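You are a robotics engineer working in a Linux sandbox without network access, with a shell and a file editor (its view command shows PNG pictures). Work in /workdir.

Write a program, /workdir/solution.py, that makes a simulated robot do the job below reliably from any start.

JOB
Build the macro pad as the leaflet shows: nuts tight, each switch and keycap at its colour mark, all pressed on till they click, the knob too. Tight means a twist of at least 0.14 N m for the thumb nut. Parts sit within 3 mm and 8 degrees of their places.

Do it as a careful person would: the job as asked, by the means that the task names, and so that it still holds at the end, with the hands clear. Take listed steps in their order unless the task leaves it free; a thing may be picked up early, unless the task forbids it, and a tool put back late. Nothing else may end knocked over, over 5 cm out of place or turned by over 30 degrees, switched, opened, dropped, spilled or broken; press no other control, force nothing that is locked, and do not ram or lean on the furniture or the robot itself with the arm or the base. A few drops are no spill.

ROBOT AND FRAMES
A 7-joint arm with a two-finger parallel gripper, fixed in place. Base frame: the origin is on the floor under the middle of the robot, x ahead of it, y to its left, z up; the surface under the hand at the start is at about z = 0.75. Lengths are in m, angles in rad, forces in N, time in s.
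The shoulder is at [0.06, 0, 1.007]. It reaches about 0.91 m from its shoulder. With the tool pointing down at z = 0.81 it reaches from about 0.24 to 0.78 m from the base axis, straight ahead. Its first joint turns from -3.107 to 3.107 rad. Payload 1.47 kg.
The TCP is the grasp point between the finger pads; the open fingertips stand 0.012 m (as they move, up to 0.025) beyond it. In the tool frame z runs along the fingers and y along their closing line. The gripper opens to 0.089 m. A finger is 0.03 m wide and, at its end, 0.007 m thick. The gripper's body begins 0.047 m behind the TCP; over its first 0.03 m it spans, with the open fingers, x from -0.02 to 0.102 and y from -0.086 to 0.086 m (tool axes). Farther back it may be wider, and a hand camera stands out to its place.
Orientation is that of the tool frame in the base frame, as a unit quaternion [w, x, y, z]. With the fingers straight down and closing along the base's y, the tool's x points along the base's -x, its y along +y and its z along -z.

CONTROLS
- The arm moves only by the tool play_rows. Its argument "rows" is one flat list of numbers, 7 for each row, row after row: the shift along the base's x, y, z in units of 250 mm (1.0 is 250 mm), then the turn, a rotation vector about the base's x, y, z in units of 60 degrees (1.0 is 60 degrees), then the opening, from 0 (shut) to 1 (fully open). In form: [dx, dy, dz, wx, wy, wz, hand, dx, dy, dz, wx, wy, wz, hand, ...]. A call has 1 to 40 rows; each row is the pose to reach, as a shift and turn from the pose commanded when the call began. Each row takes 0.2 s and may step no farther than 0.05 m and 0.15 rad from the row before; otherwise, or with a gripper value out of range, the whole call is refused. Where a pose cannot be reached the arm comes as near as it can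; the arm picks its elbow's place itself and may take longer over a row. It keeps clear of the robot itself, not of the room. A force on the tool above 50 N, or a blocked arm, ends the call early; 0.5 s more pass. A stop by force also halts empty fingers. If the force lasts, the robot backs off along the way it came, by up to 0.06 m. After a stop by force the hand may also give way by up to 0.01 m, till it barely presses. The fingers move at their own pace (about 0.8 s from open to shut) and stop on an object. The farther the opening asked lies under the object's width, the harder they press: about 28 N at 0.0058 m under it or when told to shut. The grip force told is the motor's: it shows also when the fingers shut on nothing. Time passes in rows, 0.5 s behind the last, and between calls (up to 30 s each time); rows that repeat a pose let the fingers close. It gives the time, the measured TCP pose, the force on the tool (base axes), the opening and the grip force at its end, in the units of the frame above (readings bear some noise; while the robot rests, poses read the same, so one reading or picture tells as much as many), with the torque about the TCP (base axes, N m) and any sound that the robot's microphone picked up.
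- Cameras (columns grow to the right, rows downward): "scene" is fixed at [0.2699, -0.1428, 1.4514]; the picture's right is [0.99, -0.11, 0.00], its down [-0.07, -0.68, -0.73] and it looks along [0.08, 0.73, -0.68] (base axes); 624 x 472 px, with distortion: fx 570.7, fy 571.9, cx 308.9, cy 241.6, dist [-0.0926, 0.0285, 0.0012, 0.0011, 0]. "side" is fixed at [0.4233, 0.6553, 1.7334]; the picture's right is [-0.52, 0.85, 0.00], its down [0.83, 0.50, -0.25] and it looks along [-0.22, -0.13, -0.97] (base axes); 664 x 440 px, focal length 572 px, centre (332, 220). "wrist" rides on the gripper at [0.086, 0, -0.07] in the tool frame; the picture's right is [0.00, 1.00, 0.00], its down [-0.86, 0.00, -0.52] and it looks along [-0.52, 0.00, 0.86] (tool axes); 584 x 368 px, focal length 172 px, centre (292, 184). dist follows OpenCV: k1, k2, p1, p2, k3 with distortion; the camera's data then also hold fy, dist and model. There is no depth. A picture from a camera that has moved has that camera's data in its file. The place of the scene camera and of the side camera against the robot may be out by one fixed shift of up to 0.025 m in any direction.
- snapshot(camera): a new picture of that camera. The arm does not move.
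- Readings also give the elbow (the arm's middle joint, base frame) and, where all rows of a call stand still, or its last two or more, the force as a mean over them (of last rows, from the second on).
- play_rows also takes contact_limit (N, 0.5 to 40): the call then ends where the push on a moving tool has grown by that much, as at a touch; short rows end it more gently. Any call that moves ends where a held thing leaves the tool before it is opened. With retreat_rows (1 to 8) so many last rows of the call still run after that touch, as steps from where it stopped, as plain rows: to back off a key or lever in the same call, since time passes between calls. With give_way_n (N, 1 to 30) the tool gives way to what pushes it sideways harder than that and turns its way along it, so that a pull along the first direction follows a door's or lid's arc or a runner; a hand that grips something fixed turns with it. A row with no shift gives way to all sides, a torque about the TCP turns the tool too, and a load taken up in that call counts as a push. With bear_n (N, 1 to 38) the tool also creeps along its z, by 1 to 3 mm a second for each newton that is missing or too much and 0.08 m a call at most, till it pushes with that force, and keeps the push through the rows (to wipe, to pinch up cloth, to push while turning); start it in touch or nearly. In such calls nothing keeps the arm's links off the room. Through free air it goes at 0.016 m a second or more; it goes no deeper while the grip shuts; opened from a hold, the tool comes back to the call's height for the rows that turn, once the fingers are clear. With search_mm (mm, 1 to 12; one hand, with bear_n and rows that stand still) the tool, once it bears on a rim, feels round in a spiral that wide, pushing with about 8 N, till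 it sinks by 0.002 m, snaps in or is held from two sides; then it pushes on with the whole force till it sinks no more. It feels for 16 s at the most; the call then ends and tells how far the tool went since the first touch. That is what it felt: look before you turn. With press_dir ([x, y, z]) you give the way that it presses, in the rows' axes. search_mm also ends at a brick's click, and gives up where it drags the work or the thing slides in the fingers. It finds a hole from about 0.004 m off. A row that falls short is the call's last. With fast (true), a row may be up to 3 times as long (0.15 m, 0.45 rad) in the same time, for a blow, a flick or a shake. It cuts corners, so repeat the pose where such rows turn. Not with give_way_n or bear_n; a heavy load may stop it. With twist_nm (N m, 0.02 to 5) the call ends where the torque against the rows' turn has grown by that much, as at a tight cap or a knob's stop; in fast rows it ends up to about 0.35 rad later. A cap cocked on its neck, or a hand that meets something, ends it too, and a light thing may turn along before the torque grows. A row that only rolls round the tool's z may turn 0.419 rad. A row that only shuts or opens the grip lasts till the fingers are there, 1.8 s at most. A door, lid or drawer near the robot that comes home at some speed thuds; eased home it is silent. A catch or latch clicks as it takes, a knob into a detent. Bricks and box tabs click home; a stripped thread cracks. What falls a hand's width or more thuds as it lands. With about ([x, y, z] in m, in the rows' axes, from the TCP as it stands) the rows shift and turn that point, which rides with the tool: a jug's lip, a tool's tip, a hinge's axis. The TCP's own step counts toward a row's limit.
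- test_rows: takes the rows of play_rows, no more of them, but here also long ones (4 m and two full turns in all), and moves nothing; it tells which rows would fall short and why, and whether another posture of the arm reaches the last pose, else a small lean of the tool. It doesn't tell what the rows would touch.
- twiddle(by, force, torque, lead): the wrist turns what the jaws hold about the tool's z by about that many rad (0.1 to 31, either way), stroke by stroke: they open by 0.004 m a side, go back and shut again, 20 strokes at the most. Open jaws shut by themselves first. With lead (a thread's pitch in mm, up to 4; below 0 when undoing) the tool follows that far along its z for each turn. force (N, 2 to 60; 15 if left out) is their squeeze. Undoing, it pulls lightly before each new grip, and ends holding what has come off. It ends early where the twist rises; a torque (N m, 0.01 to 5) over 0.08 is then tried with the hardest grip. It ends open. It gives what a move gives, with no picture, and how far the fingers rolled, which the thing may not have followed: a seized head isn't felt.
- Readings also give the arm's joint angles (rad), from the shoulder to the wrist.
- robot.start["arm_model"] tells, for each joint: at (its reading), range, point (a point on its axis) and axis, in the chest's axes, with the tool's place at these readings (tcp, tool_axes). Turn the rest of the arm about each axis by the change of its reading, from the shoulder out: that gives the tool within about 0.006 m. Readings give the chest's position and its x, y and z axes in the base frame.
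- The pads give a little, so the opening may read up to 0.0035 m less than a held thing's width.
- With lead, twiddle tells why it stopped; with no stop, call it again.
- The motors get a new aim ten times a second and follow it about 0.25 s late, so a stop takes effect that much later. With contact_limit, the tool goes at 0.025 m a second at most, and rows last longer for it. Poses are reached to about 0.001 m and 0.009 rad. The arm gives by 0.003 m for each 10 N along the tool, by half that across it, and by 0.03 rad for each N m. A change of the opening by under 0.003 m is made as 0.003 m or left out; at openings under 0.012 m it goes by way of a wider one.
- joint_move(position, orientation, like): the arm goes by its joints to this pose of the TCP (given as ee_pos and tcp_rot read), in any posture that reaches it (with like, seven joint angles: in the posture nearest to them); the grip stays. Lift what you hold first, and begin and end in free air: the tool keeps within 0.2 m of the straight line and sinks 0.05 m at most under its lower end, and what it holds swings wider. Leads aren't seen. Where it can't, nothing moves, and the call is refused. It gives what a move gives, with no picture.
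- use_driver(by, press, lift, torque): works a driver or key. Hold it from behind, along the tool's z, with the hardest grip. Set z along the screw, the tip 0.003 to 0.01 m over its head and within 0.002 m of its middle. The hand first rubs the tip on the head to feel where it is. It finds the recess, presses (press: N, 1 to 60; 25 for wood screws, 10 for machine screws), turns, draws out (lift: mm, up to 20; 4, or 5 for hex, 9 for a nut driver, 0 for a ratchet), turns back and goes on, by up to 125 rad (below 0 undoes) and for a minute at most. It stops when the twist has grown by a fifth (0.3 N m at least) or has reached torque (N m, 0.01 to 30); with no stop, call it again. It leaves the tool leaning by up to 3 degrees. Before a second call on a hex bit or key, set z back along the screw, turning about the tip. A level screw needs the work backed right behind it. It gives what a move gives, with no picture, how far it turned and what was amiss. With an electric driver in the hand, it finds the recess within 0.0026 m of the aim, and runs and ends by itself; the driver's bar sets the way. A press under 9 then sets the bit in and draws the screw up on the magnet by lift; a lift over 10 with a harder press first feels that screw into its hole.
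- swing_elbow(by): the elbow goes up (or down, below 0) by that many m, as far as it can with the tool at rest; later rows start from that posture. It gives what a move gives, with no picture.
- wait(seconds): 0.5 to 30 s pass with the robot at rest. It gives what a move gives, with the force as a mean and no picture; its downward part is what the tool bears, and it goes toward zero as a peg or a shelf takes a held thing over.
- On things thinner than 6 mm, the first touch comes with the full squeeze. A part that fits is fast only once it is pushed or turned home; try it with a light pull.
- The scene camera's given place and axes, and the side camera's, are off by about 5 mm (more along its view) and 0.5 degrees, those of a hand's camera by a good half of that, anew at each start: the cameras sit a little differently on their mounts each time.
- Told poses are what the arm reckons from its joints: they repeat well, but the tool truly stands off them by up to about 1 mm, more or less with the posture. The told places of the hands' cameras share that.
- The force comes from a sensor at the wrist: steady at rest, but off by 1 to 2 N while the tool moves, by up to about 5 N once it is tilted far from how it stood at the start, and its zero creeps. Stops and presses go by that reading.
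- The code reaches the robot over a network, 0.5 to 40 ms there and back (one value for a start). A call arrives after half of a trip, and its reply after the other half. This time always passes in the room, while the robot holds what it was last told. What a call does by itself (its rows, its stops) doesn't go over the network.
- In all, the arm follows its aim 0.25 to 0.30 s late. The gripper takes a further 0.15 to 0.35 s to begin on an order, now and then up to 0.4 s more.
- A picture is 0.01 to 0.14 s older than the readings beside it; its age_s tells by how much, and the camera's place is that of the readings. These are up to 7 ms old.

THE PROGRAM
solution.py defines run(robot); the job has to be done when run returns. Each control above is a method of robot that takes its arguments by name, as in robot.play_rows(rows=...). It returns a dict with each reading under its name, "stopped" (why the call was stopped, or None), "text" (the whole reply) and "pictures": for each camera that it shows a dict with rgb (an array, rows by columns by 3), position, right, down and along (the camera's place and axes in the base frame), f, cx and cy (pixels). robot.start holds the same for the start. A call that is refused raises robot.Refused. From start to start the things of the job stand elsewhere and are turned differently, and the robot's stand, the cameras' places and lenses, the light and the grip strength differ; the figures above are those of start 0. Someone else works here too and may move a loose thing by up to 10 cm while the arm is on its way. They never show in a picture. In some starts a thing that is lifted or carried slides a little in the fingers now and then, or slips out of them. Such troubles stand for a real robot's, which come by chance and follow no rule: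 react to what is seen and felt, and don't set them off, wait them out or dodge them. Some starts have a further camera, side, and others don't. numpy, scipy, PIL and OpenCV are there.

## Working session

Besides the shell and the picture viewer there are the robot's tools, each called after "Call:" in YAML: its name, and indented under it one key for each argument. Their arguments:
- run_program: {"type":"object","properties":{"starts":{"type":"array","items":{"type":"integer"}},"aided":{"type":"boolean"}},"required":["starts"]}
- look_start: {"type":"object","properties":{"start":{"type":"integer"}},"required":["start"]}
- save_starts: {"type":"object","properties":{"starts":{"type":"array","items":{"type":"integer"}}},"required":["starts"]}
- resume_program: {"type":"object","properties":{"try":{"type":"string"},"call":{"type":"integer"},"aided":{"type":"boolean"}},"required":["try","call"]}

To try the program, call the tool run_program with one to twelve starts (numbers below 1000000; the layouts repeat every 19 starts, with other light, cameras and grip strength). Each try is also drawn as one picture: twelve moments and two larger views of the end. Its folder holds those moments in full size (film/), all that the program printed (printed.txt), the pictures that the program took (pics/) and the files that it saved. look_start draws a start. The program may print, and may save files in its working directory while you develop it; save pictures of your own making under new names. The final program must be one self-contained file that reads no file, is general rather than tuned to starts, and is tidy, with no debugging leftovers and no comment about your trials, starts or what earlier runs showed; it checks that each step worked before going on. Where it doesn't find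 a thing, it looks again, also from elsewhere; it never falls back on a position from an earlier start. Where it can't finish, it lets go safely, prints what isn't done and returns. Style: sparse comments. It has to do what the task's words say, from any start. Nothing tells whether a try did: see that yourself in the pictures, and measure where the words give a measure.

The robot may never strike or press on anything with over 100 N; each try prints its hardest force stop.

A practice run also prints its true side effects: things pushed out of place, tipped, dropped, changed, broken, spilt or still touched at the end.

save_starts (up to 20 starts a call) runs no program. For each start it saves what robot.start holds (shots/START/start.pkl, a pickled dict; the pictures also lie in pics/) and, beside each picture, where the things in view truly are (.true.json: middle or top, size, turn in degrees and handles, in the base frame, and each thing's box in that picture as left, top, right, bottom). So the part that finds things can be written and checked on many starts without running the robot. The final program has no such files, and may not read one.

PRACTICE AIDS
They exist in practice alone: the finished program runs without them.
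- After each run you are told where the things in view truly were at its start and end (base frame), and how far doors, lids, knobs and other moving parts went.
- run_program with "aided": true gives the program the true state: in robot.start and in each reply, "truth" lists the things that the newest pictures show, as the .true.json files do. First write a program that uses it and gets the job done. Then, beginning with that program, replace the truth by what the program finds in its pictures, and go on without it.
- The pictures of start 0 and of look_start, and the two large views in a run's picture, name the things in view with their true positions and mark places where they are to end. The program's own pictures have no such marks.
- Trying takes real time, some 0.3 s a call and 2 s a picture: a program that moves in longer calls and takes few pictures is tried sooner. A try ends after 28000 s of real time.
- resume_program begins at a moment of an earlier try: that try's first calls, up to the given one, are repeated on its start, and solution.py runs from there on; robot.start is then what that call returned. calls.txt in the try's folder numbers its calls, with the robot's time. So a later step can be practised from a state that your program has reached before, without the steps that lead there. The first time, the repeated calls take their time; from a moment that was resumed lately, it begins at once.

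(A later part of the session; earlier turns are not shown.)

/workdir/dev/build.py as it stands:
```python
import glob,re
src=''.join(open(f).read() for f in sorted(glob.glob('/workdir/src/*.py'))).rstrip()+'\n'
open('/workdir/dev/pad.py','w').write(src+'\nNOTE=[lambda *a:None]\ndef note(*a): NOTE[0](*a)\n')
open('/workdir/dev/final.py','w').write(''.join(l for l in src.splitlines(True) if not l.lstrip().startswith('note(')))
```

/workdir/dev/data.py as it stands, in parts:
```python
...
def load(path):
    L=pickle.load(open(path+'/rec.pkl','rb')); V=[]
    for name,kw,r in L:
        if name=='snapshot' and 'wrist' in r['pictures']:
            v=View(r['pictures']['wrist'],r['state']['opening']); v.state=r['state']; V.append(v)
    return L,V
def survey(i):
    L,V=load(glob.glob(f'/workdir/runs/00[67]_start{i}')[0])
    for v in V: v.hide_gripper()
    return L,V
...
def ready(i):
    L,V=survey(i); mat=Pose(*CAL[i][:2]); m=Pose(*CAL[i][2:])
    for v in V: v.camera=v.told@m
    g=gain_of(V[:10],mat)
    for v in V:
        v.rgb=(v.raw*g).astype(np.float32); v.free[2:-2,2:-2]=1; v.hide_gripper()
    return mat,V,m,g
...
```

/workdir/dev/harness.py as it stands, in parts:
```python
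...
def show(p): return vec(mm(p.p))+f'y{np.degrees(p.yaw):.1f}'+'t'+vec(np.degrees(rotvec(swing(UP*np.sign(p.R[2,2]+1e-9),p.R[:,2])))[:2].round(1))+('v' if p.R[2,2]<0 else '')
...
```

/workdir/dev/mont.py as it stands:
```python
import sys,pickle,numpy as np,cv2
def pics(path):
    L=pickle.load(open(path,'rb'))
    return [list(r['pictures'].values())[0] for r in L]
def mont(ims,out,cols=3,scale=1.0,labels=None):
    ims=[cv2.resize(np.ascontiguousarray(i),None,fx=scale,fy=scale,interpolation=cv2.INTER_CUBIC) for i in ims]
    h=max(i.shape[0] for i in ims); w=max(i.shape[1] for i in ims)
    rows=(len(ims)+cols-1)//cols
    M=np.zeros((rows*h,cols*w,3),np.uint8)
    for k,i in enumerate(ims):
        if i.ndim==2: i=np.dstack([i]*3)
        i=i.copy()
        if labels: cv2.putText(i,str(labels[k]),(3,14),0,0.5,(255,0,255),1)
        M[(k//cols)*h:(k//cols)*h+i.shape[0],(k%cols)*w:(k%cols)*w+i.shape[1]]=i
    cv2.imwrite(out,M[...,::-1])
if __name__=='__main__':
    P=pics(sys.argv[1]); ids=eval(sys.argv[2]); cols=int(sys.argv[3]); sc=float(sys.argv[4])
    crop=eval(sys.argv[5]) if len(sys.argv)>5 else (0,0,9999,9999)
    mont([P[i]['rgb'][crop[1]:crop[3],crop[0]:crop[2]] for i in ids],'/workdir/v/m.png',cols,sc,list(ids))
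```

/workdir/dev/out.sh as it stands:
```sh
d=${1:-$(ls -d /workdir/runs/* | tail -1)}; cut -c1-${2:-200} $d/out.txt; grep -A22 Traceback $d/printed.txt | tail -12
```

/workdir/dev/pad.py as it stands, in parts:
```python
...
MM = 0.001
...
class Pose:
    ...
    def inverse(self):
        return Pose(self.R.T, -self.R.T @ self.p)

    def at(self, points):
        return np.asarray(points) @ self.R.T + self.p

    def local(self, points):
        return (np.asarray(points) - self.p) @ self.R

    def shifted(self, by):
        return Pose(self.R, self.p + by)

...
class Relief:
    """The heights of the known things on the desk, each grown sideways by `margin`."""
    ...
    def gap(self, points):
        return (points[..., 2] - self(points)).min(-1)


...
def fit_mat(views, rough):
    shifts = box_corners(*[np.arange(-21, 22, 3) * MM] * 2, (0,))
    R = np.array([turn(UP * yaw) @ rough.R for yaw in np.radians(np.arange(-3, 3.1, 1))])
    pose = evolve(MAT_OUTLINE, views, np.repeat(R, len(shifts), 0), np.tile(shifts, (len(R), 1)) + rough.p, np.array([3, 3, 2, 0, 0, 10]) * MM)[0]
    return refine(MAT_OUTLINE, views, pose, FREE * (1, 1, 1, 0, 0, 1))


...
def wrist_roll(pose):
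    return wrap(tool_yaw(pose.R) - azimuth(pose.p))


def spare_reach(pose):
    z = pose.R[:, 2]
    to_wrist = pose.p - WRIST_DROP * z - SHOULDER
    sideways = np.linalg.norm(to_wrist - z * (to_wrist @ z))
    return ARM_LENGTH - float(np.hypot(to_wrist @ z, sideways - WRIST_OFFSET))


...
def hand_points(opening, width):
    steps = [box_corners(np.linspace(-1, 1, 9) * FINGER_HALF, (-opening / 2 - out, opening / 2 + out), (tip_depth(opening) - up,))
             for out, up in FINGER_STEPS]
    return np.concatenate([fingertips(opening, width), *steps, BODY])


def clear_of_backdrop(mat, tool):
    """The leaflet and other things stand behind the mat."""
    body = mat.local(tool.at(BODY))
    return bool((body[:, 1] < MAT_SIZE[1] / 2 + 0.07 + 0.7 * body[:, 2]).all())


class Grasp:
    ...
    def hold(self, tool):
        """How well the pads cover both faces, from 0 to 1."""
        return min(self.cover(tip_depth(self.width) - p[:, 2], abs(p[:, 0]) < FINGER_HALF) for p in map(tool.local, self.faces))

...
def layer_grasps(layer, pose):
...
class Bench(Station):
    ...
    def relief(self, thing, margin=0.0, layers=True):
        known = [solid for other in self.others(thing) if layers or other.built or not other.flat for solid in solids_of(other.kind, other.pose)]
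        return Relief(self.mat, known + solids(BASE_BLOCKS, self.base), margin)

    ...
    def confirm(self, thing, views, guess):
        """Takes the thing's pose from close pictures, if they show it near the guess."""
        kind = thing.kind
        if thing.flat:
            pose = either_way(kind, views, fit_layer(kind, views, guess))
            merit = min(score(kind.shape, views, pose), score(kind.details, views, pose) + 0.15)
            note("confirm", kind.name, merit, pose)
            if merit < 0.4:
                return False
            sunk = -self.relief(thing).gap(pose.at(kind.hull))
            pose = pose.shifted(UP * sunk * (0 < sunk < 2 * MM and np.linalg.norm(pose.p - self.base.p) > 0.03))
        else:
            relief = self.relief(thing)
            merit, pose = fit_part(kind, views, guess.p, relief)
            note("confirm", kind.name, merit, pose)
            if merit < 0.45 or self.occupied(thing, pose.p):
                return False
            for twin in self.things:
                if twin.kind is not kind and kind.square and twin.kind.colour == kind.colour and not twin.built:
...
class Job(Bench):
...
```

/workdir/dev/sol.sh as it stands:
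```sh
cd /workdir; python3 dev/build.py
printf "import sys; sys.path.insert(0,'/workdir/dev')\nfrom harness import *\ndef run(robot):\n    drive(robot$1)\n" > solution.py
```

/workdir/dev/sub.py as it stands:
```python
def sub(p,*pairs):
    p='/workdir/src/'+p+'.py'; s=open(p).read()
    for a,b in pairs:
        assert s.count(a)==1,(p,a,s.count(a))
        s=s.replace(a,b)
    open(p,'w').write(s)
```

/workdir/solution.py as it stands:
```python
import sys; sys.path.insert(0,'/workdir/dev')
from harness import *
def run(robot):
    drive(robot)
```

```bash
cd /workdir/dev; cat > t12.py <<'E'
from data import *
from harness import *
class R: start=pickle.load(open('../shots/12/start.pkl','rb'))
i=13
mat,V,m,g=ready(i); V=V[:10]; job=Job(R); job.mat=fit_mat(V,mat); job.get_bearings=lambda:V
job.survey()
t=job.things[0]; print(show(t.pose), show(job.mat), job.mat.local(t.pose.p))
tight=job.relief(t,0.0012)
for gr in layer_grasps(t.kind,t.pose):
    if not isinstance(gr,EdgeGrasp): continue
    tool=gr.tool; hand=hand_points(gr.width+0.006,gr.width)
    for _ in range(3):
        tool = tool.shifted(tool.R[:, 2] * min(0, tight.gap(tool.at(hand)) - 0.3 * MM) / -tool.R[2, 2])
    if spare_reach(tool)>-0.005: print(show(t.pose.inverse()@tool), f'hold {gr.hold(tool):.2f} gap {tight.gap(tool.at(hand))*1000:.1f} sp {spare_reach(tool)*1000:.0f} roll {wrist_roll(tool):.2f}', clear_of_backdrop(job.mat,tool))
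E
python3 t12.py 2>&1 | tail -40
```

```text
[238.4 797.5 753.1]y105.7t[0.3 -0.3] [321.7 534.2 755]y-45.0t[0 0] [-0.25  0.13 -0.  ]
[-13 0 29.2]y0.0t[0 -24]v hold 0.00 gap 0.3 sp 1 roll 0.50 True
[-18.5 0 29.7]y0.0t[0 -32]v hold 0.00 gap 0.3 sp 27 roll 0.51 True
[-3.5 0 29.6]y0.0t[0 -32]v hold 0.00 gap 0.3 sp 14 roll 0.50 True
[-28 0 29.3]y0.0t[0 -24]v hold 0.00 gap 0.3 sp 14 roll 0.51 True
[-33.6 0 29.7]y0.0t[0 -32]v hold 0.00 gap 0.3 sp 39 roll 0.52 True
[11.5 0 29.6]y0.0t[0 -32]v hold 0.00 gap 0.3 sp 2 roll 0.49 True
[-38.1 0 28.3]y0.0t[0 -16]v hold 0.00 gap 0.3 sp -2 roll 0.52 True
[-43 0 29.3]y0.0t[0 -24]v hold 0.00 gap 0.3 sp 27 roll 0.52 True
[-48.6 0 29.8]y0.0t[0 -32]v hold 0.00 gap 0.3 sp 52 roll 0.53 True
[-53.1 0 28.4]y0.0t[0 -16]v hold 0.00 gap 0.3 sp 11 roll 0.53 True
[-58.1 -0 29.4]y0.0t[0 -24]v hold 0.00 gap 0.3 sp 39 roll 0.53 True
[-63.6 0 29.8]y0.0t[0 -32]v hold 0.00 gap 0.3 sp 64 roll 0.54 True
[-68.8 0 27]y0.0t[0 -8]v hold 0.00 gap 0.3 sp -3 roll 0.54 True
[-73.2 0 28.5]y0.0t[0 -16]v hold 0.00 gap 0.3 sp 28 roll 0.54 True
[-78.1 -0 29.4]y0.0t[0 -24]v hold 0.00 gap 0.3 sp 56 roll 0.54 True
[-83.7 0 29.9]y0.0t[0 -32]v hold 0.00 gap 0.3 sp 80 roll 0.55 True
```

```bash
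cd /workdir/dev; cat > /tmp/e.py <<'E'
import sys; sys.path.insert(0,'/workdir/dev')
from sub import sub
sub('h_bench',("""            sunk = -self.relief(thing).gap(pose.at(kind.hull))
""","""            pose = pose.shifted(UP * max(0, -Relief(self.mat).gap(pose.at(kind.hull))))
            sunk = -self.relief(thing).gap(pose.at(kind.hull))
"""))
E
python3 /tmp/e.py; cd ..; bash dev/sol.sh; cd dev; sed -i 's/^tight=job/t.pose=t.pose.shifted(UP*max(0,-Relief(job.mat).gap(t.pose.at(t.kind.hull))))\ntight=job/' t12.py; python3 t12.py 2>&1 | tail -17
```

```text
[238.4 797.5 753.1]y105.7t[0.3 -0.3] [321.7 534.2 755]y-45.0t[0 0] [-0.25  0.13 -0.  ]
[-11.9 0 26.8]y0.0t[0 -24]v hold 0.35 gap 0.3 sp 0 roll 0.50 True
[-17 0 27.2]y0.0t[0 -32]v hold 0.35 gap 0.3 sp 26 roll 0.51 True
[-2 -0 27.2]y0.0t[0 -32]v hold 0.35 gap 0.3 sp 13 roll 0.50 True
[-26.9 0 26.8]y0.0t[0 -24]v hold 0.35 gap 0.3 sp 13 roll 0.51 True
[-32 0 27.3]y0.0t[0 -32]v hold 0.35 gap 0.3 sp 38 roll 0.52 True
[13.1 0 27.1]y0.0t[0 -32]v hold 0.35 gap 0.3 sp 0 roll 0.49 True
[-37.4 0 25.9]y0.0t[0 -16]v hold 0.35 gap 0.3 sp -2 roll 0.52 True
[-42 0 26.9]y0.0t[0 -24]v hold 0.35 gap 0.3 sp 26 roll 0.52 True
[-47.1 0 27.3]y0.0t[0 -32]v hold 0.35 gap 0.3 sp 51 roll 0.52 True
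[-52.4 0 25.9]y0.0t[0 -16]v hold 0.35 gap 0.3 sp 10 roll 0.53 True
[-57 0 26.9]y0.0t[0 -24]v hold 0.35 gap 0.3 sp 38 roll 0.53 True
[-62.1 0 27.4]y0.0t[0 -32]v hold 0.35 gap 0.3 sp 63 roll 0.53 True
[-68.4 -0 24.5]y0.0t[0 -8]v hold 0.00 gap 0.3 sp -3 roll 0.54 True
[-72.5 0 26]y0.0t[0 -16]v hold 0.35 gap 0.3 sp 27 roll 0.54 True
[-77 -0 27]y0.0t[0 -24]v hold 0.35 gap 0.3 sp 55 roll 0.54 True
[-82.1 0 27.4]y0.0t[0 -32]v hold 0.35 gap 0.3 sp 79 roll 0.55 True
```

Call:
run_program:
  starts: [12,18,13,2,9,1]

```text
start 12: the program ran to its end; ended at 927 s after 766 calls; force stops 0; side effects: none; picture: runs/032_start12/film.png
truly, at the start (base frame, m): circuit board middle [0.269, 0.615, 0.773], turned -45.0 degrees; spacer frame middle [0.15, 0.52, 0.766], turned 142.0 degrees; switch plate middle [0.215, 0.569, 0.765], turned -45.0 degrees; thumb nut middle [0.583, 0.299, 0.761], turned 148.0 degrees; thumb nut middle [0.677, 0.298, 0.76], turned 150.0 degrees; red key switch middle [0.428, 0.32, 0.764], turned -132.0 degrees; orange key switch middle [0.336, 0.442, 0.764], turned -45.0 degrees; yellow key switch middle [0.513, 0.265, 0.764], turned -45.0 degrees; green key switch middle [0.373, 0.456, 0.764], turned 52.0 degrees; blue key switch middle [0.501, 0.298, 0.764], turned 65.0 degrees; purple key switch middle [0.372, 0.375, 0.764], turned 125.0 degrees; red keycap middle [0.322, 0.357, 0.761], turned -45.0 degrees; orange keycap middle [0.438, 0.241, 0.761], turned 100.0 degrees; yellow keycap middle [0.302, 0.302, 0.761], turned 3.0 degrees; green keycap middle [0.481, 0.218, 0.761], turned -139.0 degrees; blue keycap middle [0.243, 0.396, 0.761], turned 168.0 degrees
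truly, at the end (base frame, m): circuit board middle [0.46, 0.446, 0.779], turned -45.0 degrees; spacer frame middle [0.288, 0.639, 0.766], turned 136.0 degrees; switch plate middle [0.216, 0.57, 0.765], turned -45.0 degrees; thumb nut middle [0.583, 0.299, 0.761], turned 148.0 degrees; thumb nut middle [0.676, 0.298, 0.76], turned 148.0 degrees; red key switch middle [0.428, 0.32, 0.764], turned -132.0 degrees; orange key switch middle [0.336, 0.442, 0.764], turned -45.0 degrees; yellow key switch middle [0.513, 0.265, 0.764], turned -45.0 degrees; green key switch middle [0.373, 0.456, 0.764], turned 52.0 degrees; blue key switch middle [0.501, 0.298, 0.764], turned 65.0 degrees; purple key switch middle [0.372, 0.375, 0.764], turned 125.0 degrees; red keycap middle [0.322, 0.357, 0.761], turned -45.0 degrees; orange keycap middle [0.438, 0.241, 0.761], turned 100.0 degrees; yellow keycap middle [0.302, 0.302, 0.761], turned 3.0 degrees; green keycap middle [0.481, 0.218, 0.761], turned -139.0 degrees; blue keycap middle [0.243, 0.396, 0.761], turned 168.0 degrees

start 18: the program ran to its end; ended at 1683 s after 1055 calls; force stops 0; side effects: none; picture: runs/032_start18/film.png
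truly, at the start (base frame, m): circuit board middle [0.212, 0.81, 0.773], turned 149.0 degrees; spacer frame middle [0.154, 0.649, 0.766], turned -45.0 degrees; switch plate middle [0.22, 0.703, 0.765], turned -47.0 degrees; thumb nut middle [0.578, 0.468, 0.761], turned -45.0 degrees; thumb nut middle [0.64, 0.479, 0.761], turned 50.0 degrees; red key switch middle [0.459, 0.463, 0.764], turned -52.0 degrees; orange key switch middle [0.322, 0.564, 0.764], turned 20.0 degrees; yellow key switch middle [0.512, 0.407, 0.764], turned -45.0 degrees; green key switch middle [0.385, 0.564, 0.764], turned 135.0 degrees; blue key switch middle [0.47, 0.395, 0.764], turned -83.0 degrees; purple key switch middle [0.406, 0.513, 0.764], turned -45.0 degrees; red keycap middle [0.322, 0.489, 0.761], turned -125.0 degrees; orange keycap middle [0.428, 0.393, 0.761], turned -45.0 degrees; yellow keycap middle [0.332, 0.439, 0.761], turned 173.0 degrees; green keycap middle [0.463, 0.357, 0.761], turned -45.0 degrees; blue keycap middle [0.27, 0.499, 0.761], turned 75.0 degrees
truly, at the end (base frame, m): circuit board middle [0.445, 0.565, 0.779], turned -58.0 degrees; spacer frame middle [0.444, 0.564, 0.774], turned -58.0 degrees; switch plate middle [0.444, 0.564, 0.776], turned -58.0 degrees; thumb nut middle [0.506, 0.483, 0.783], turned 179.0 degrees; thumb nut middle [0.397, 0.654, 0.783], turned 32.0 degrees; red key switch middle [0.406, 0.625, 0.78], turned -58.0 degrees; orange key switch middle [0.418, 0.606, 0.78], turned 122.0 degrees; yellow key switch middle [0.43, 0.587, 0.78], turned -58.0 degrees; green key switch middle [0.442, 0.568, 0.78], turned -148.0 degrees; blue key switch middle [0.454, 0.549, 0.78], turned 31.0 degrees; purple key switch middle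 [0.466, 0.53, 0.78], turned 32.0 degrees; red keycap middle [0.406, 0.625, 0.79], turned 32.0 degrees; orange keycap middle [0.418, 0.606, 0.79], turned 122.0 degrees; yellow keycap middle [0.43, 0.587, 0.79], turned -58.0 degrees; green keycap middle [0.442, 0.568, 0.79], turned -57.0 degrees; blue keycap middle [0.454, 0.549, 0.79], turned 32.0 degrees

start 13: the program ran to its end; ended at 1315 s after 856 calls; force stops 0; side effects: none; picture: runs/032_start13/film.png
truly, at the start (base frame, m): circuit board middle [0.238, 0.797, 0.765], turned 106.0 degrees; spacer frame middle [0.119, 0.614, 0.766], turned -45.0 degrees; switch plate middle [0.18, 0.675, 0.765], turned -45.0 degrees; thumb nut middle [0.529, 0.414, 0.761], turned -113.0 degrees; thumb nut middle [0.619, 0.36, 0.761], turned 6.0 degrees; red key switch middle [0.399, 0.461, 0.764], turned 141.0 degrees; orange key switch middle [0.292, 0.567, 0.764], turned -171.0 degrees; yellow key switch middle [0.503, 0.362, 0.764], turned -119.0 degrees; green key switch middle [0.317, 0.54, 0.764], turned 66.0 degrees; blue key switch middle [0.461, 0.42, 0.764], turned 112.0 degrees; purple key switch middle [0.349, 0.471, 0.764], turned 126.0 degrees; red keycap middle [0.26, 0.451, 0.761], turned -78.0 degrees; orange keycap middle [0.423, 0.374, 0.761], turned -66.0 degrees; yellow keycap middle [0.305, 0.412, 0.761], turned -150.0 degrees; green keycap middle [0.462, 0.321, 0.761], turned -61.0 degrees; blue keycap middle [0.259, 0.533, 0.761], turned -16.0 degrees
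truly, at the end (base frame, m): circuit board middle [0.423, 0.55, 0.779], turned -45.0 degrees; spacer frame middle [0.424, 0.55, 0.774], turned -45.0 degrees; switch plate middle [0.424, 0.55, 0.776], turned -45.0 degrees; thumb nut middle [0.501, 0.485, 0.783], turned -168.0 degrees; thumb nut middle [0.358, 0.627, 0.783], turned -109.0 degrees; red key switch middle [0.373, 0.6, 0.78], turned -135.0 degrees; orange key switch middle [0.389, 0.584, 0.78], turned -44.0 degrees; yellow key switch middle [0.405, 0.569, 0.78], turned -44.0 degrees; green key switch middle [0.421, 0.553, 0.78], turned 46.0 degrees; blue key switch middle [0.437, 0.537, 0.78], turned 135.0 degrees; purple key switch middle [0.453, 0.521, 0.78], turned 136.0 degrees; red keycap middle [0.373, 0.6, 0.79], turned -45.0 degrees; orange keycap middle [0.389, 0.584, 0.79], turned -44.0 degrees; yellow keycap middle [0.405, 0.569, 0.79], turned -134.0 degrees; green keycap middle [0.421, 0.553, 0.79], turned -45.0 degrees; blue keycap middle [0.437, 0.537, 0.79], turned -45.0 degrees

start 2: the program ran to its end; ended at 1588 s after 994 calls; force stops 0; side effects: none; picture: runs/032_start2/film.png
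truly, at the start (base frame, m): circuit board middle [0.185, 0.764, 0.77], turned 7.0 degrees; spacer frame middle [0.13, 0.563, 0.763], turned -45.0 degrees; switch plate middle [0.145, 0.64, 0.765], turned -45.0 degrees; thumb nut middle [0.527, 0.449, 0.76], turned 148.0 degrees; thumb nut middle [0.484, 0.325, 0.761], turned -116.0 degrees; red key switch middle [0.371, 0.407, 0.764], turned -45.0 degrees; orange key switch middle [0.265, 0.466, 0.764], turned 137.0 degrees; yellow key switch middle [0.442, 0.336, 0.764], turned -45.0 degrees; green key switch middle [0.3, 0.477, 0.764], turned -45.0 degrees; blue key switch middle [0.406, 0.371, 0.764], turned -45.0 degrees; purple key switch middle [0.322, 0.421, 0.764], turned 83.0 degrees; red keycap middle [0.247, 0.384, 0.761], turned -64.0 degrees; orange keycap middle [0.299, 0.299, 0.761], turned 161.0 degrees; yellow keycap middle [0.286, 0.393, 0.761], turned -45.0 degrees; green keycap middle [0.377, 0.311, 0.761], turned 172.0 degrees; blue keycap middle [0.151, 0.437, 0.759], turned 174.0 degrees
truly, at the end (base frame, m): circuit board middle [0.39, 0.515, 0.779], turned -45.0 degrees; spacer frame middle [0.389, 0.515, 0.774], turned -45.0 degrees; switch plate middle [0.389, 0.515, 0.776], turned -45.0 degrees; thumb nut middle [0.323, 0.593, 0.783], turned -116.0 degrees; thumb nut middle [0.465, 0.449, 0.783], turned 52.0 degrees; red key switch middle [0.338, 0.566, 0.78], turned -45.0 degrees; orange key switch middle [0.354, 0.55, 0.78], turned -136.0 degrees; yellow key switch middle [0.37, 0.534, 0.78], turned -45.0 degrees; green key switch middle [0.386, 0.518, 0.78], turned 45.0 degrees; blue key switch middle [0.402, 0.502, 0.78], turned -135.0 degrees; purple key switch middle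 [0.418, 0.486, 0.78], turned -135.0 degrees; red keycap middle [0.338, 0.566, 0.79], turned 44.0 degrees; orange keycap middle [0.354, 0.55, 0.79], turned 45.0 degrees; yellow keycap middle [0.37, 0.534, 0.79], turned -46.0 degrees; green keycap middle [0.386, 0.518, 0.79], turned -45.0 degrees; blue keycap middle [0.402, 0.502, 0.79], turned 45.0 degrees

start 9: the program ran to its end; ended at 1324 s after 912 calls; force stops 0; side effects: none; picture: runs/032_start9/film.png
truly, at the start (base frame, m): circuit board middle [0.167, 0.816, 0.774], turned -92.0 degrees; spacer frame middle [0.048, 0.63, 0.763], turned -44.0 degrees; switch plate middle [0.145, 0.711, 0.765], turned -45.0 degrees; thumb nut middle [0.502, 0.415, 0.761], turned 24.0 degrees; thumb nut middle [0.592, 0.398, 0.759], turned 116.0 degrees; red key switch middle [0.371, 0.477, 0.764], turned -45.0 degrees; orange key switch middle [0.265, 0.583, 0.764], turned -45.0 degrees; yellow key switch middle [0.434, 0.378, 0.764], turned -137.0 degrees; green key switch middle [0.308, 0.581, 0.764], turned -2.0 degrees; blue key switch middle [0.406, 0.442, 0.764], turned -45.0 degrees; purple key switch middle [0.323, 0.475, 0.764], turned -143.0 degrees; red keycap middle [0.251, 0.499, 0.761], turned -45.0 degrees; orange keycap middle [0.374, 0.352, 0.761], turned -34.0 degrees; yellow keycap middle [0.251, 0.409, 0.759], turned 48.0 degrees; green keycap middle [0.392, 0.316, 0.761], turned 5.0 degrees; blue keycap middle [0.151, 0.509, 0.759], turned 120.0 degrees
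truly, at the end (base frame, m): circuit board middle [0.389, 0.586, 0.779], turned -45.0 degrees; spacer frame middle [0.389, 0.586, 0.774], turned -45.0 degrees; switch plate middle [0.389, 0.586, 0.776], turned -46.0 degrees; thumb nut middle [0.465, 0.52, 0.783], turned 98.0 degrees; thumb nut middle [0.323, 0.664, 0.783], turned -66.0 degrees; red key switch middle [0.338, 0.638, 0.78], turned -45.0 degrees; orange key switch middle [0.354, 0.621, 0.78], turned -45.0 degrees; yellow key switch middle [0.37, 0.605, 0.78], turned -136.0 degrees; green key switch middle [0.386, 0.589, 0.78], turned 44.0 degrees; blue key switch middle [0.401, 0.573, 0.78], turned 134.0 degrees; purple key switch middle [0.417, 0.557, 0.78], turned -136.0 degrees; red keycap middle [0.338, 0.638, 0.79], turned -45.0 degrees; orange keycap middle [0.354, 0.621, 0.79], turned 134.0 degrees; yellow keycap middle [0.37, 0.605, 0.79], turned -136.0 degrees; green keycap middle [0.386, 0.589, 0.79], turned 134.0 degrees; blue keycap middle [0.401, 0.573, 0.79], turned -46.0 degrees

start 1: the program ran to its end; ended at 1043 s after 835 calls; force stops 0; side effects: none; picture: runs/032_start1/film.png
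truly, at the start (base frame, m): circuit board middle [0.253, 0.667, 0.773], turned 143.0 degrees; spacer frame middle [0.225, 0.579, 0.766], turned -45.0 degrees; switch plate middle [0.21, 0.674, 0.764], turned 134.0 degrees; thumb nut middle [0.649, 0.398, 0.761], turned -45.0 degrees; thumb nut middle [0.66, 0.31, 0.761], turned -51.0 degrees; red key switch middle [0.525, 0.418, 0.764], turned -123.0 degrees; orange key switch middle [0.374, 0.561, 0.764], turned 92.0 degrees; yellow key switch middle [0.583, 0.336, 0.764], turned -45.0 degrees; green key switch middle [0.425, 0.477, 0.764], turned 47.0 degrees; blue key switch middle [0.548, 0.325, 0.764], turned 151.0 degrees; purple key switch middle [0.477, 0.442, 0.764], turned -45.0 degrees; red keycap middle [0.385, 0.455, 0.761], turned -152.0 degrees; orange keycap middle [0.474, 0.287, 0.761], turned 3.0 degrees; yellow keycap middle [0.438, 0.407, 0.761], turned 30.0 degrees; green keycap middle [0.534, 0.287, 0.761], turned -45.0 degrees; blue keycap middle [0.334, 0.434, 0.761], turned -17.0 degrees
truly, at the end (base frame, m): circuit board middle [0.529, 0.516, 0.779], turned -45.0 degrees; spacer frame middle [0.288, 0.567, 0.766], turned 135.0 degrees; switch plate middle [0.213, 0.677, 0.763], turned 136.0 degrees; thumb nut middle [0.649, 0.398, 0.761], turned -45.0 degrees; thumb nut middle [0.66, 0.31, 0.761], turned -51.0 degrees; red key switch middle [0.525, 0.418, 0.764], turned -123.0 degrees; orange key switch middle [0.374, 0.561, 0.764], turned 92.0 degrees; yellow key switch middle [0.583, 0.336, 0.764], turned -45.0 degrees; green key switch middle [0.426, 0.477, 0.764], turned 47.0 degrees; blue key switch middle [0.548, 0.325, 0.764], turned 151.0 degrees; purple key switch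 middle [0.477, 0.442, 0.764], turned -45.0 degrees; red keycap middle [0.385, 0.455, 0.761], turned -152.0 degrees; orange keycap middle [0.475, 0.287, 0.761], turned 3.0 degrees; yellow keycap middle [0.438, 0.407, 0.761], turned 30.0 degrees; green keycap middle [0.534, 0.287, 0.761], turned -45.0 degrees; blue keycap middle [0.334, 0.434, 0.761], turned -17.0 degrees
```

```bash
cd /workdir; bash dev/out.sh runs/032_start12 150 | head -120
```

```text
0/0 mat 2.13 [364 420 756]y-45.0t[0 0]
27/12 mat [357.2 429 755.8]y-44.9t[0 0] 0.78 [-1.9 -0.2 0.3]y-0.1t[0 0.3]
27/12 circuit board 0.77 [269 615.6 763.2]y-44.7t[-0.6 0.6]
27/12 spacer 0.87 [150.6 520.6 763.9]y142.1t[-0.5 0.4]
27/12 switch plate 0.60 [215.6 569.9 763.8]y-44.9t[0.1 -0.1]
27/12 base 0.82 [459.5 446.3 755.8]y-44.9t[0 0]
27/12 missing []
36/16 pad 0.75 0.65 [-0.7 0.1 0]y0.0t[0 0]
36/16 bases [458.4 447.5 755.1]y-44.8t[0 0] [459.9 446.1 755.7]y-44.9t[0 0] 0.30
-- circuit board call 36 77s
40/18 confirm circuit board 0.72 [268.6 615.5 762.9]y-44.7t[0.7 -0.9]
40/18 grasp True 0.0m 1.00 54.0m 60.0m [-0 0 18.8]y180.0t[0 0]v
43/19 hover 0.72 [-0.1 0.1 -0]y-0.2t[-0 -0]
45/19 gripped 53.9m 27.70 [0 0.4 0] -0.4m
50/20 pad 0.61 0.71 [0.2 0.3 0]y-0.0t[0 0]
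54/21 in hand 0.77 [-0.4 0.1 -0.2]y0.0t[1.1 0]
56/21 try [0 0 0]mm [-0 0.2 -10.4]y-0.1t[0.2 -0.1] [-0.2 -0.1 0.6] False
57/22 in hand 0.70 [-0.2 0.4 0.2]y-0.1t[-0.3 -0.1]
64/24 confirm circuit board 0.60 [460.1 446.7 769]y-44.7t[0.8 -0.8]
64/24 BUILT circuit board
-- spacer call 64 95s
68/26 confirm spacer 0.91 [150 520.7 763.6]y142.0t[-0.1 0.1]
68/26 grasp True 0.0m 1.00 54.0m 64.0m [0 0 18.8]y0.0t[0 -0]v
71/27 hover 0.90 [-0.1 0.1 -0]y0.0t[-0 0]
73/27 gripped 53.9m 27.70 [0 0.3 0] 0.4m
79/28 pad 0.74 0.83 [0.9 0.1 0]y0.2t[0 0]
83/29 in hand 0.89 [0.4 -0.6 -0.5]y0.1t[-0.1 0.1]
87/29 try [0 0 0]mm [0.7 -0.2 -8.6]y-0.1t[-0.2 0.4] [0.1 0.1 -0.4] False
88/30 in hand 0.87 [-0.2 0.3 -0]y-0.0t[0.2 0]
95/32 confirm spacer 0.90 [458.6 447.1 771.5]y135.2t[-0.4 0.4]
-- spacer call 95 114s
99/34 confirm spacer 0.90 [458.6 447.1 771.4]y135.1t[-0.5 0.4]
99/34 grasp True 0.84 0.35 54.0m 64.0m [-7.6 0 26.6]y-0.0t[-0 -16]v
102/35 hover 0.86 [0 0.2 -0]y-0.0t[0 -0]
104/35 gripped 53.9m 27.80 [-0.1 0.3 -0.2] 0.4m
110/36 pad 0.80 0.81 [0.7 -0.1 0]y0.2t[0 0]
113/37 in hand 0.89 [-0.6 -0.5 0.2]y-0.2t[-0.3 0.2]
115/37 try [0 0 0]mm [0.4 0 1]y0.1t[-0.2 -0] [-0.5 0.2 0.5] True
120/37 try [-0.6 -0.1 -0.1]mm [-1.2 0.3 0.9]y-0.4t[0.2 -0.2] [-0.2 0.4 0.5] True
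125/37 try [-0.6 -0.1 -0.1]mm [-0.2 -0 1]y-0.4t[0.2 -0.2] [-0.3 0.2 0.5] True
127/38 in hand 0.90 [0.2 0.1 -0.3]y0.0t[-0 -0.2]
131/38 try [-0.6 -0.5 1.8]mm [-1.2 -0.4 1.4]y0.2t[-0.1 -0.1] [-0.2 0.1 0.6] True
136/38 try [-0.2 0.8 0.9]mm [-0.1 0.9 1]y0.1t[0.2 0.2] [-0.2 0.1 0.6] True
141/38 try [0.1 -0.8 0.8]mm [0.5 -0.8 1.2]y-0.2t[0 0] [-0.3 0.1 0.6] True
143/39 in hand 0.90 [0 -0.3 0.3]y0.0t[0.2 0.1]
147/39 try [1.3 0.2 0.3]mm [1.3 0.6 0.7]y0.4t[0.1 -0] [-0.1 0.1 0.5] True
152/39 try [-0.5 -0.8 0.9]mm [-0.4 -1 1]y-0.1t[0.2 -0] [0 0.3 0.4] True
155/39 try [1.3 -0.1 -1.1]mm [1.6 0.5 0.9]y-0.1t[0.2 -0] [-0.1 0.2 0.5] True
157/40 in hand 0.90 [-0.1 0.5 -0.2]y-0.0t[-0.1 -0]
161/40 try [-0.8 0.5 1]mm [-1.1 1.3 1.2]y-0.1t[-0.3 0.2] [0 0.3 0.6] True
166/40 try [-0.6 -0.1 2.4]mm [-1.6 0.9 0.9]y0.4t[0 0.1] [-0.3 -0.1 0.6] True
171/40 try [-0.6 -0.1 2.4]mm [-0.8 -0.6 1.2]y-0.2t[-0 0.1] [-0.3 0.1 0.6] True
174/41 in hand 0.90 [-0.3 -0.2 0.1]y0.0t[0 0]
174/41 set down [282.4 643.9 782.8]y-44.7t[-11.1 -11.6]v
-- spacer call 180 164s
184/43 confirm spacer 0.91 [287.6 640 763.7]y135.4t[-0.3 0.3]
184/43 grasp True 0.0m 1.00 54.0m 64.0m [0 -0 18.8]y-0.0t[0 -0]v
187/44 hover 0.89 [-0 0 -0]y-0.0t[0 -0]
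189/44 gripped 53.9m 28.30 [0 0 0.2] 0.0m
195/45 pad 0.75 0.84 [1 0.1 0]y0.2t[0 0]
199/46 in hand 0.88 [-0.4 -0.6 -0.1]y0.2t[-0.4 0.1]
201/46 try [0 0 0]mm [0.4 0 -7.3]y0.0t[0.1 0.1] [0.2 -0.3 -0.5] True
202/47 in hand 0.87 [0.4 0.3 -0.1]y0.0t[0 0]
209/49 confirm spacer 0.89 [458.6 447.5 771.5]y135.3t[-0.4 0.3]
-- spacer call 209 182s
213/51 confirm spacer 0.88 [459 447.2 771.5]y135.4t[-0.5 0.5]
213/51 grasp True 0.84 0.35 54.0m 64.0m [-7.7 0 26.7]y-0.0t[-0 -16]v
216/52 hover 0.84 [0.1 -0.1 0]y-0.1t[-0 -0]
218/52 gripped 53.9m 28.20 [-0.1 0.1 -0.3] -0.1m
224/53 pad 0.79 0.80 [0.7 0.3 0]y0.2t[0 0]
227/54 in hand 0.89 [-0.3 -0.2 0.4]y0.2t[-0.9 -0]
229/54 try [0 0 0]mm [-0.3 0.7 1.2]y0.1t[0.2 -0] [0 0.3 0.7] True
234/54 try [0.1 -0.3 -0.2]mm [-0.5 0.4 1.1]y0.2t[-0.3 0.1] [0 0.1 0.7] True
239/54 try [0.1 -0.3 0.1]mm [0.7 -0 1]y0.2t[-0.3 0.1] [-0.2 -0.2 0.6] True
241/55 in hand 0.90 [-0.1 -0.2 -0.4]y0.0t[0.1 0.2]
245/55 try [-0.4 -0.6 -1.6]mm [-0.1 -0.2 1.2]y0.1t[0.1 0.3] [-0.2 0.1 0.5] True
250/55 try [-0.6 -0.6 0.2]mm [-1.1 0.6 1.2]y-0.4t[0.5 0.2] [0 0.3 0.9] True
253/55 try [-0.6 -0.6 0.2]mm [-0.6 0.3 1.1]y0.1t[0.2 -0.2] [-0.3 0 0.7] True
255/56 in hand 0.90 [-0.1 0.3 0.2]y-0.1t[0.3 -0.2]
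259/56 try [-0.4 -0.7 -1]mm [-0.4 -0.8 1.2]y-0.3t[-0.3 -0.3] [-0.3 -0.1 0.8] True
262/56 try [0.8 0.7 -1.3]mm [1.1 0.7 1.1]y-0.2t[0.1 0] [-0.2 0.1 0.6] True
267/56 try [-1.3 -0.6 0.4]mm [-1.6 0.2 0.9]y-0.2t[0 0.2] [-0.1 0 0.5] True
269/57 in hand 0.90 [0.1 -0.3 0]y0.0t[-0.3 0.2]
273/57 try [0.8 -0.6 0]mm [0.5 -0.5 1]y-0.3t[-0.2 -0.1] [-0.1 -0.1 1] True
276/57 try [-1 -0.6 1.3]mm [-1.1 -0.3 1.3]y0.2t[-0.2 -0] [-0.1 -0.1 0.9] True
281/57 try [1.4 -0.8 1.1]mm [1.4 0.5 0.9]y0.1t[0.2 0.4] [0.1 0.2 0.6] True
284/58 in hand 0.89 [0.3 0.3 -0.1]y-0.1t[0.2 0.3]
284/58 set down [282.3 644.1 782.6]y-44.2t[-10.2 -11.3]v
-- spacer call 290 228s
294/60 confirm spacer 0.91 [288 640.1 763.8]y135.5t[-0.3 0.3]
294/60 grasp True 0.0m 1.00 54.0m 64.0m [0 0 18.8]y-0.0t[0 -0]v
297/61 hover 0.89 [0.2 0.2 -0]y-0.0t[-0 -0]
299/61 gripped 53.9m 27.80 [0 -0.1 0.3] -0.2m
305/62 pad 0.77 0.83 [0.8 0.1 0]y0.2t[0 0]
309/63 in hand 0.88 [-0.8 -0.5 0.1]y0.1t[-0.6 0.1]
312/63 try [0 0 0]mm [0.5 0.2 -8.3]y0.0t[0.2 0.3] [0 -0.1 -0.2] False
313/64 in hand 0.86 [-0.1 0.1 0]y0.0t[0 0]
320/66 confirm spacer 0.89 [459.2 447.9 771.7]y135.2t[-0.2 0]
-- spacer call 320 247s
324/68 confirm spacer 0.89 [459.2 448 771.7]y135.2t[-0.3 -0.1]
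324/68 grasp True 0.0m 0.43 54.0m 64.0m [-0 0 22.8]y-0.0t[-0 -0]v
327/69 hover 0.85 [0.1 0.3 -0]y-0.0t[0 -0]
329/69 gripped 53.9m 27.70 [-0.1 0 0.4] -0.3m
335/70 pad 0.78 0.82 [0.8 0.1 0]y0.2t[0 0]
339/71 in hand 0.84 [-0.2 -0.6 0.4]y0.1t[0 0.3]
341/71 try [0 0 0]mm [0.3 0 1.6]y0.0t[0.1 0.2] [0 -0.1 0.1] True
346/71 try [-0.6 -0.1 -0.1]mm [-0.9 0.2 1.2]y0.1t[-0 0.2] [-0.1 -0.1 0.6] True
351/71 try [-0.4 -0.7 -1]mm [-0.7 -0.6 1.6]y0.1t[0.4 0.1] [0 0.1 0.5] True
353/72 in hand 0.84 [-0.2 0.3 -0]y-0.0t[-0.1 0]
357/72 try [-0 0.8 -0.4]mm [-0.3 0.5 2]y0.2t[0 -0.4] [-0.2 -0.1 0.1] True
362/72 try [0.8 -0.6 0]mm [1.2 -0.4 1.4]y0.2t[0.2 0.1] [0.1 0 0.1] True
367/72 try [0.8 0.7 -1.3]mm [0.8 1.1 1.9]y-0.3t[0 -0.4] [0 0 0]mm True
369/73 in hand 0.84 [0.2 -0.2 0.1]y-0.0t[-0.2 -0.1]
373/73 try [0.1 -0.7 -3]mm [-0.2 -1.1 1.2]y0.2t[0.1 0.1] [-0.2 -0.1 0.8] True
378/73 try [1.1 0.4 1.7]mm [1.1 1.5 1.1]y-0.1t[0.2 -0] [-0.1 0.2 0.6] True
383/73 try [0.1 -0.5 -3.5]mm [0.6 0.3 1.2]y-0.4t[0.1 0] [-0.2 -0.1 0.5] True
385/74 in hand 0.84 [-0.2 0.1 -0.1]y0.0t[0.2 -0.1]
387/74 try [-0.5 1 -2]mm [-0.4 1.2 1.1]y0.0t[0.3 0.1] [-0.1 -0.1 0.6] True
392/74 try [-0.3 -0.6 -2.9]mm [-1 -0.4 1.4]y-0.1t[0 -0.3] [-0.1 -0.2 0.9] True
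395/74 try [1.1 0.4 1.7]mm [0.7 1 1.2]y0.0t[0.3 -0] [-0.2 0.1 0.5] True
```

```bash
cd /workdir; for s in 18 13 2 9 1; do echo == $s; tail -2 runs/032_start$s/out.txt | cut -c1-150; grep -c SLIPPED runs/032_start$s/out.txt; grep BUILT runs/032_start$s/out.txt | awk '{printf "%s ",$1}'; echo; done
```

```text
== 18
STUCK the knob won't go on
end 1055 1073s
0
166/42 194/50 221/58 346/76 503/86 547/94 576/98 605/102 634/106 661/110 688/114 713/118 737/122 758/126 779/130 802/134 826/138 
== 13
STUCK the knob won't go on
end 856 826s
0
66/24 94/32 121/40 205/46 305/56 356/65 385/69 412/73 441/77 470/81 497/85 521/89 542/93 563/97 584/101 605/105 627/109 
== 2
ALL DONE
end 994 983s
0
84/28 112/36 141/44 263/53 364/63 390/67 419/71 446/75 475/79 703/128 730/132 754/136 798/144 821/148 844/152 885/160 906/164 992/180 
== 9
STUCK the fingers can't get at the purple keycap
end 912 917s
0
66/24 139/35 173/43 469/53 571/63 597/67 626/71 650/75 678/79 706/83 735/87 757/91 781/95 824/103 846/107 887/115 
== 1
STUCK the spacer won't go on
end 835 577s
0
152/48 
```

```bash
cd /workdir; bash dev/out.sh runs/032_start1 130 | grep -v " try " | head -90
```

```text
0/0 mat 2.15 [436 500 756]y-45.0t[0 0]
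27/12 mat [427.7 497.3 755.7]y-45.1t[0 0] 0.79 [2.6 -0.3 2.1]y0.2t[-0.1 -0.4]
27/12 circuit board 0.73 [253.4 666.7 762.3]y142.9t[1.4 3.3]
27/12 spacer 0.88 [225.1 577.6 764.1]y-45.1t[-0.8 0.6]
27/12 switch plate 39.8m [565.6 319.5 757]y-159.6t[10 3.8]
27/12 base 0.79 [530.2 514.9 755.7]y-45.0t[0 0]
27/12 missing ['switch plate']
36/16 pad 0.72 0.60 [-0.9 0.6 0]y-0.1t[0 0]
36/16 bases [529.7 516.2 755.6]y-45.2t[0 0] [530.9 514.9 755.3]y-45.1t[0 0] 0.29
-- circuit board call 36 82s
40/18 confirm circuit board 0.81 [253.2 667.1 762.1]y143.0t[1.7 2.7]
40/18 grasp True 0.0m 1.00 54.0m 64.0m [0 0 18.8]y-0.0t[-0 0]v
43/19 hover 0.80 [-0.2 -0.1 0]y-0.1t[-0 -0]
  #45 play_rows [0.2547, 0.6677, 0.7889] F [0.5, 0.3, 1.9] o 0.0 stopped in row 1: the held thing left the tool; the commanded pos
45/19 gripped 0.0m 22.30 [0.5 0.3 1.9] 1.7m
46/19 missed 1.7m
-- circuit board call 47 93s
52/21 confirm circuit board 0.81 [253.7 667.1 762.3]y140.7t[2.3 2.5]
52/21 grasp True 1.20 1.00 54.0m 64.0m [-30 -0 18.8]y-0.0t[-0 0]v
55/22 hover 0.76 [0 -0 -0]y-0.3t[-0 0]
56/22 touched [0.2 -0.7 1.6]mm 2.6m
  #57 play_rows [0.2782, 0.6486, 0.7868] F [0.0, -0.2, 0.4] o 0.0 stopped in row 1: the held thing left the tool; the commanded po
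57/22 gripped 0.0m 22.10 [0 -0.2 0.4] 1.7m
58/22 missed 1.7m
-- circuit board call 59 104s
64/24 confirm circuit board 0.80 [255.4 668.4 762.6]y141.5t[2.1 2.5]
64/24 grasp True 1.20 1.00 54.0m 64.0m [30 -0 18.8]y-0.0t[-0 -0]v
67/25 hover 0.79 [-0.3 0.1 0]y-0.2t[-0 0]
  #69 play_rows [0.2335, 0.6874, 0.791] F [0.2, -0.2, 0.4] o 0.0 stopped in row 1: the held thing left the tool; the commanded pos
69/25 gripped 0.0m 21.50 [0.2 -0.2 0.4] 0.7m
70/25 missed 0.7m
-- circuit board call 71 114s
76/27 confirm circuit board 0.78 [255.6 668.6 762.8]y139.4t[2.1 2.6]
76/27 grasp True 0.0m 1.00 54.0m 64.0m [0 -0 18.8]y-0.0t[-0 -0]v
79/28 hover 0.75 [0.4 0.1 -0]y-0.2t[-0 -0]
81/28 gripped 0.0m 22.00 [-0.9 -2.5 10.1] 1.2m
82/28 missed 1.2m
-- circuit board call 83 123s
88/30 confirm circuit board 0.81 [253.8 666.8 762.5]y139.5t[2.3 2.3]
88/30 grasp True 2.64 0.35 54.0m 64.0m [-51.6 0 22.9]y-0.0t[-0 -16]v
91/31 hover 0.80 [-0.1 -0.1 0]y-0.2t[-0 0]
92/31 touched [0.4 0.5 0.5]mm 2.2m
94/31 gripped 53.6m 28.20 [0.3 -0.2 2] -0.9m
100/32 pad 0.48 0.0m [-1.5 -1.3 0]y0.6t[0 0]
123/42 find pad 0.81 [530.5 514.5 755.7]y-45.1t[0 0]
126/43 pad 0.47 0.0m [1.6 -0.3 0]y0.6t[0 0]
130/44 in hand 0.72 [4.6 -0.9 -1.2]y0.6t[3.7 -0.7]
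140/45 in hand 0.82 [-6.1 1.2 5.2]y-0.7t[-3.2 -0.1]
145/46 in hand 0.75 [0.4 -0.1 0.2]y-0.0t[0.2 -0.3]
152/48 confirm circuit board 0.57 [529.4 515.1 768.9]y-45.1t[0.3 -0.5]
152/48 BUILT circuit board
-- spacer call 152 177s
156/50 confirm spacer 0.90 [225.5 577.9 763.8]y-45.1t[-0.3 0.3]
156/50 grasp True 0.0m 1.00 54.0m 64.0m [0 0 18.8]y-180.0t[0 -0]v
159/51 hover 0.91 [-0.2 -0 -0]y0.0t[0 -0]
161/51 gripped 54.1m 28.20 [0 -0.3 0.6] 0.2m
166/52 pad 0.77 0.82 [-1 -0.6 0]y0.1t[0 0]
170/53 in hand 0.86 [0.2 -0.4 -0]y-0.1t[0.1 -0.1]
174/54 in hand 0.83 [-0.2 -0.3 -0.1]y0.1t[-0.2 0]
181/56 confirm spacer 0.89 [530.5 514.5 771.4]y135.0t[-0.6 0.3]
-- spacer call 181 193s
185/58 confirm spacer 0.88 [530.6 514.6 771.4]y134.9t[-0.5 0.1]
185/58 grasp True 0.84 0.35 54.0m 64.0m [-7.6 0 26.4]y0.0t[0 -16]v
188/59 hover 0.86 [-0.1 0.4 -0]y0.0t[-0 0]
190/59 gripped 54.1m 28.10 [0.4 -0.4 2.6] -0.2m
195/60 pad 0.79 0.78 [-1.6 -0.8 0]y0.0t[0 0]
197/61 in hand 0.90 [-0.7 0.5 0.1]y0.0t[-0 0.1]
213/62 in hand 0.91 [-0.2 0.1 0.2]y-0.0t[-0.1 0.1]
229/63 in hand 0.90 [0.4 -0 0.2]y-0.1t[0.1 0]
245/64 in hand 0.91 [-0.4 0.3 -0.2]y0.1t[0 0]
260/65 in hand 0.90 [0.2 -0.3 -0.2]y0.0t[0.1 -0]
260/65 set down [283.7 571.8 782.9]y-45.4t[-11.4 -11.2]v
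-- spacer call 266 243s
270/67 confirm spacer 0.91 [288.2 566.3 763.8]y134.6t[-0 0.4]
270/67 grasp True 0.0m 1.00 54.0m 64.0m [0 0 18.8]y0.0t[0 -0]v
273/68 hover 0.90 [0.2 -0.2 0]y0.0t[0 0]
275/68 gripped 54.1m 27.40 [0.1 0 0.3] -0.1m
281/69 pad 0.68 0.74 [-1.6 -1.2 0]y0.4t[0 0]
285/70 in hand 0.89 [-0.7 0.7 -0.2]y-0.1t[-0.6 -0.1]
290/71 in hand 0.87 [0.2 -0.1 -0.1]y0.0t[0 0]
297/73 confirm spacer 0.89 [530.9 514.9 771.5]y134.6t[-0.6 0.3]
-- spacer call 297 261s
301/75 confirm spacer 0.89 [531.1 514.8 771.5]y134.7t[-0.7 0.5]
301/75 grasp True 0.84 0.35 54.0m 64.0m [-7.6 0 26.6]y0.0t[0 -16]v
304/76 hover 0.86 [-0 0.2 -0]y-0.0t[0 -0]
306/76 gripped 54.1m 27.30 [0.1 -0.2 0.2] -0.3m
311/77 pad 0.79 0.81 [-1.6 -0.8 0]y0.1t[0 0]
313/78 in hand 0.90 [-0.3 0.2 0.6]y-0.2t[-0.4 0.1]
325/79 in hand 0.90 [0.3 0.3 -0.4]y-0.0t[-0 0.2]
339/80 in hand 0.90 [-0.4 0.3 0.1]y-0.0t[-0.1 -0]
```

```bash
cd /workdir; bash dev/out.sh runs/032_start13 140 | awk '/-- knob/{f=1} f' | head -60
```

```text
-- knob call 627 668s
631/111 confirm knob 0.66 [557.7 340.4 764]y119.7t[-1.8 12.6]
631/111 grasp False 8.00 0.87 21.9m 31.9m [1.4 3.4 16.2]y-112.2t[-11.8 4.8]v
634/112 hover 0.46 [-0.1 -0.9 0.2]y0.0t[0 0]
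635/112 touched [-0.4 0.4 -0.2]mm 0.7m
637/112 gripped 22.0m 26.70 [0.3 0.3 0.3] -0.6m
640/113 in hand 0.71 [0.9 -0.1 0.8]y-0.0t[-0 6.8]
640/113 set down [542.6 351 781.8]y36.0t[3.5 -4.8]v
-- knob call 646 682s
650/115 confirm knob 0.67 [544.2 353.7 764]y-2.8t[-1.3 12.4]
650/115 grasp False 8.00 0.88 21.8m 31.8m [-3.5 -0.5 16.2]y8.6t[1.9 -12.3]v
653/116 hover 0.41 [1 0.3 0.2]y0.0t[-0 0]
654/116 touched [0.1 0.2 -0.4]mm 0.7m
656/116 gripped 22.0m 28.10 [-0.1 -0.3 1.3] -0.5m
659/117 in hand 0.63 [1 -0 0.9]y0.0t[-0 6.7]
659/117 set down [543 351.4 781.8]y36.0t[3.4 -4.6]v
-- knob call 665 694s
669/119 confirm knob 0.64 [544.4 353.8 763.4]y121.3t[-0.7 11.9]
669/119 grasp False 8.00 0.81 21.8m 31.8m [1.7 3.1 16.9]y-118.5t[-10.5 5.7]v
672/120 hover 0.47 [0.1 -0.8 0.1]y0.0t[0 -0]
673/120 touched [-0.7 0.4 -0.1]mm 0.7m
675/120 gripped 22.0m 27.70 [0.1 0.3 0.3] -0.6m
678/121 in hand 0.64 [0.8 -0.1 0.6]y-0.0t[0 6.1]
678/121 set down [542.7 351.1 781.8]y36.0t[3.5 -4.8]v
-- knob call 684 707s
688/123 confirm knob 0.66 [544.5 354.9 763.6]y-179.1t[-1.3 12]
688/123 grasp False 8.00 0.83 21.9m 31.9m [3.5 0.3 16.6]y-174.9t[-1.1 12]v
691/124 hover 0.43 [-0.5 -0.3 0.1]y0.0t[0 -0]
692/124 touched [-0.4 0.1 -0.1]mm 0.7m
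694/124 gripped 22.0m 27.70 [0.2 0.2 0] 0.2m
697/125 in hand 0.63 [0.5 -0.2 0.5]y0.0t[-0 6.3]
697/125 set down [543 351.3 781.7]y36.0t[3.3 -4.6]v
-- knob call 703 720s
707/127 confirm knob 0.66 [544.6 354.1 764.2]y120.6t[-2.8 13.6]
707/127 grasp False 8.00 0.88 22.0m 32.0m [1.3 3.7 15.9]y-109.4t[-13.1 4.6]v
710/128 hover 0.39 [-0.2 -0.8 0.2]y-0.0t[-0 -0]
711/128 touched [-0.2 0.3 -0.1]mm 0.7m
713/128 gripped 21.6m 27.90 [0.1 0 0.4] -0.7m
716/129 in hand 0.59 [0.7 -0.1 0.7]y-0.0t[0 15.4]
716/129 set down [544.9 352.7 780.7]y36.0t[-0.9 1.2]v
-- knob call 722 734s
726/131 confirm knob 0.64 [543.9 353.1 763.7]y120.2t[-5.5 14.7]
726/131 grasp False 8.00 0.84 21.8m 31.8m [0.8 4.5 16.3]y-100.2t[-15.5 2.8]v
729/132 hover 0.39 [-0.5 -0.4 0.1]y-0.0t[-0 0]
730/132 touched [-0.4 0.4 -0.2]mm 0.7m
732/132 gripped 21.6m 27.60 [0.3 0.2 0.2] 0.4m
735/133 in hand 0.56 [0.7 -0.1 0.5]y-0.0t[0 8]
735/133 set down [542.4 350.9 782.1]y36.0t[4.3 -6]v
-- knob call 741 746s
745/135 confirm knob 0.67 [545.1 354 764.2]y-175.8t[-2.3 11.5]
745/135 grasp False 8.00 0.88 21.8m 31.8m [3.3 0.4 16.1]y-173.1t[-1.4 11.6]v
748/136 hover 0.38 [-1.3 0.5 0.3]y0.0t[0 0]
749/136 touched [0.3 -0 -0.2]mm 0.7m
751/136 gripped 22.0m 28.00 [0.5 0.1 0.3] 0.4m
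754/137 in hand 0.56 [0.5 -0.1 0.4]y-0.0t[-0 0]
754/137 set down [542.1 350.6 783]y36.0t[7 -9.6]v
-- knob call 760 759s
764/139 confirm knob 0.66 [546.1 354 764.1]y120.9t[-2.3 12.2]
764/139 grasp False 8.00 0.88 22.0m 32.0m [1.3 3.3 16.1]y-110.7t[-11.6 4.4]v
767/140 hover 0.39 [0.1 -0.6 0.1]y0.0t[0 -0]
```

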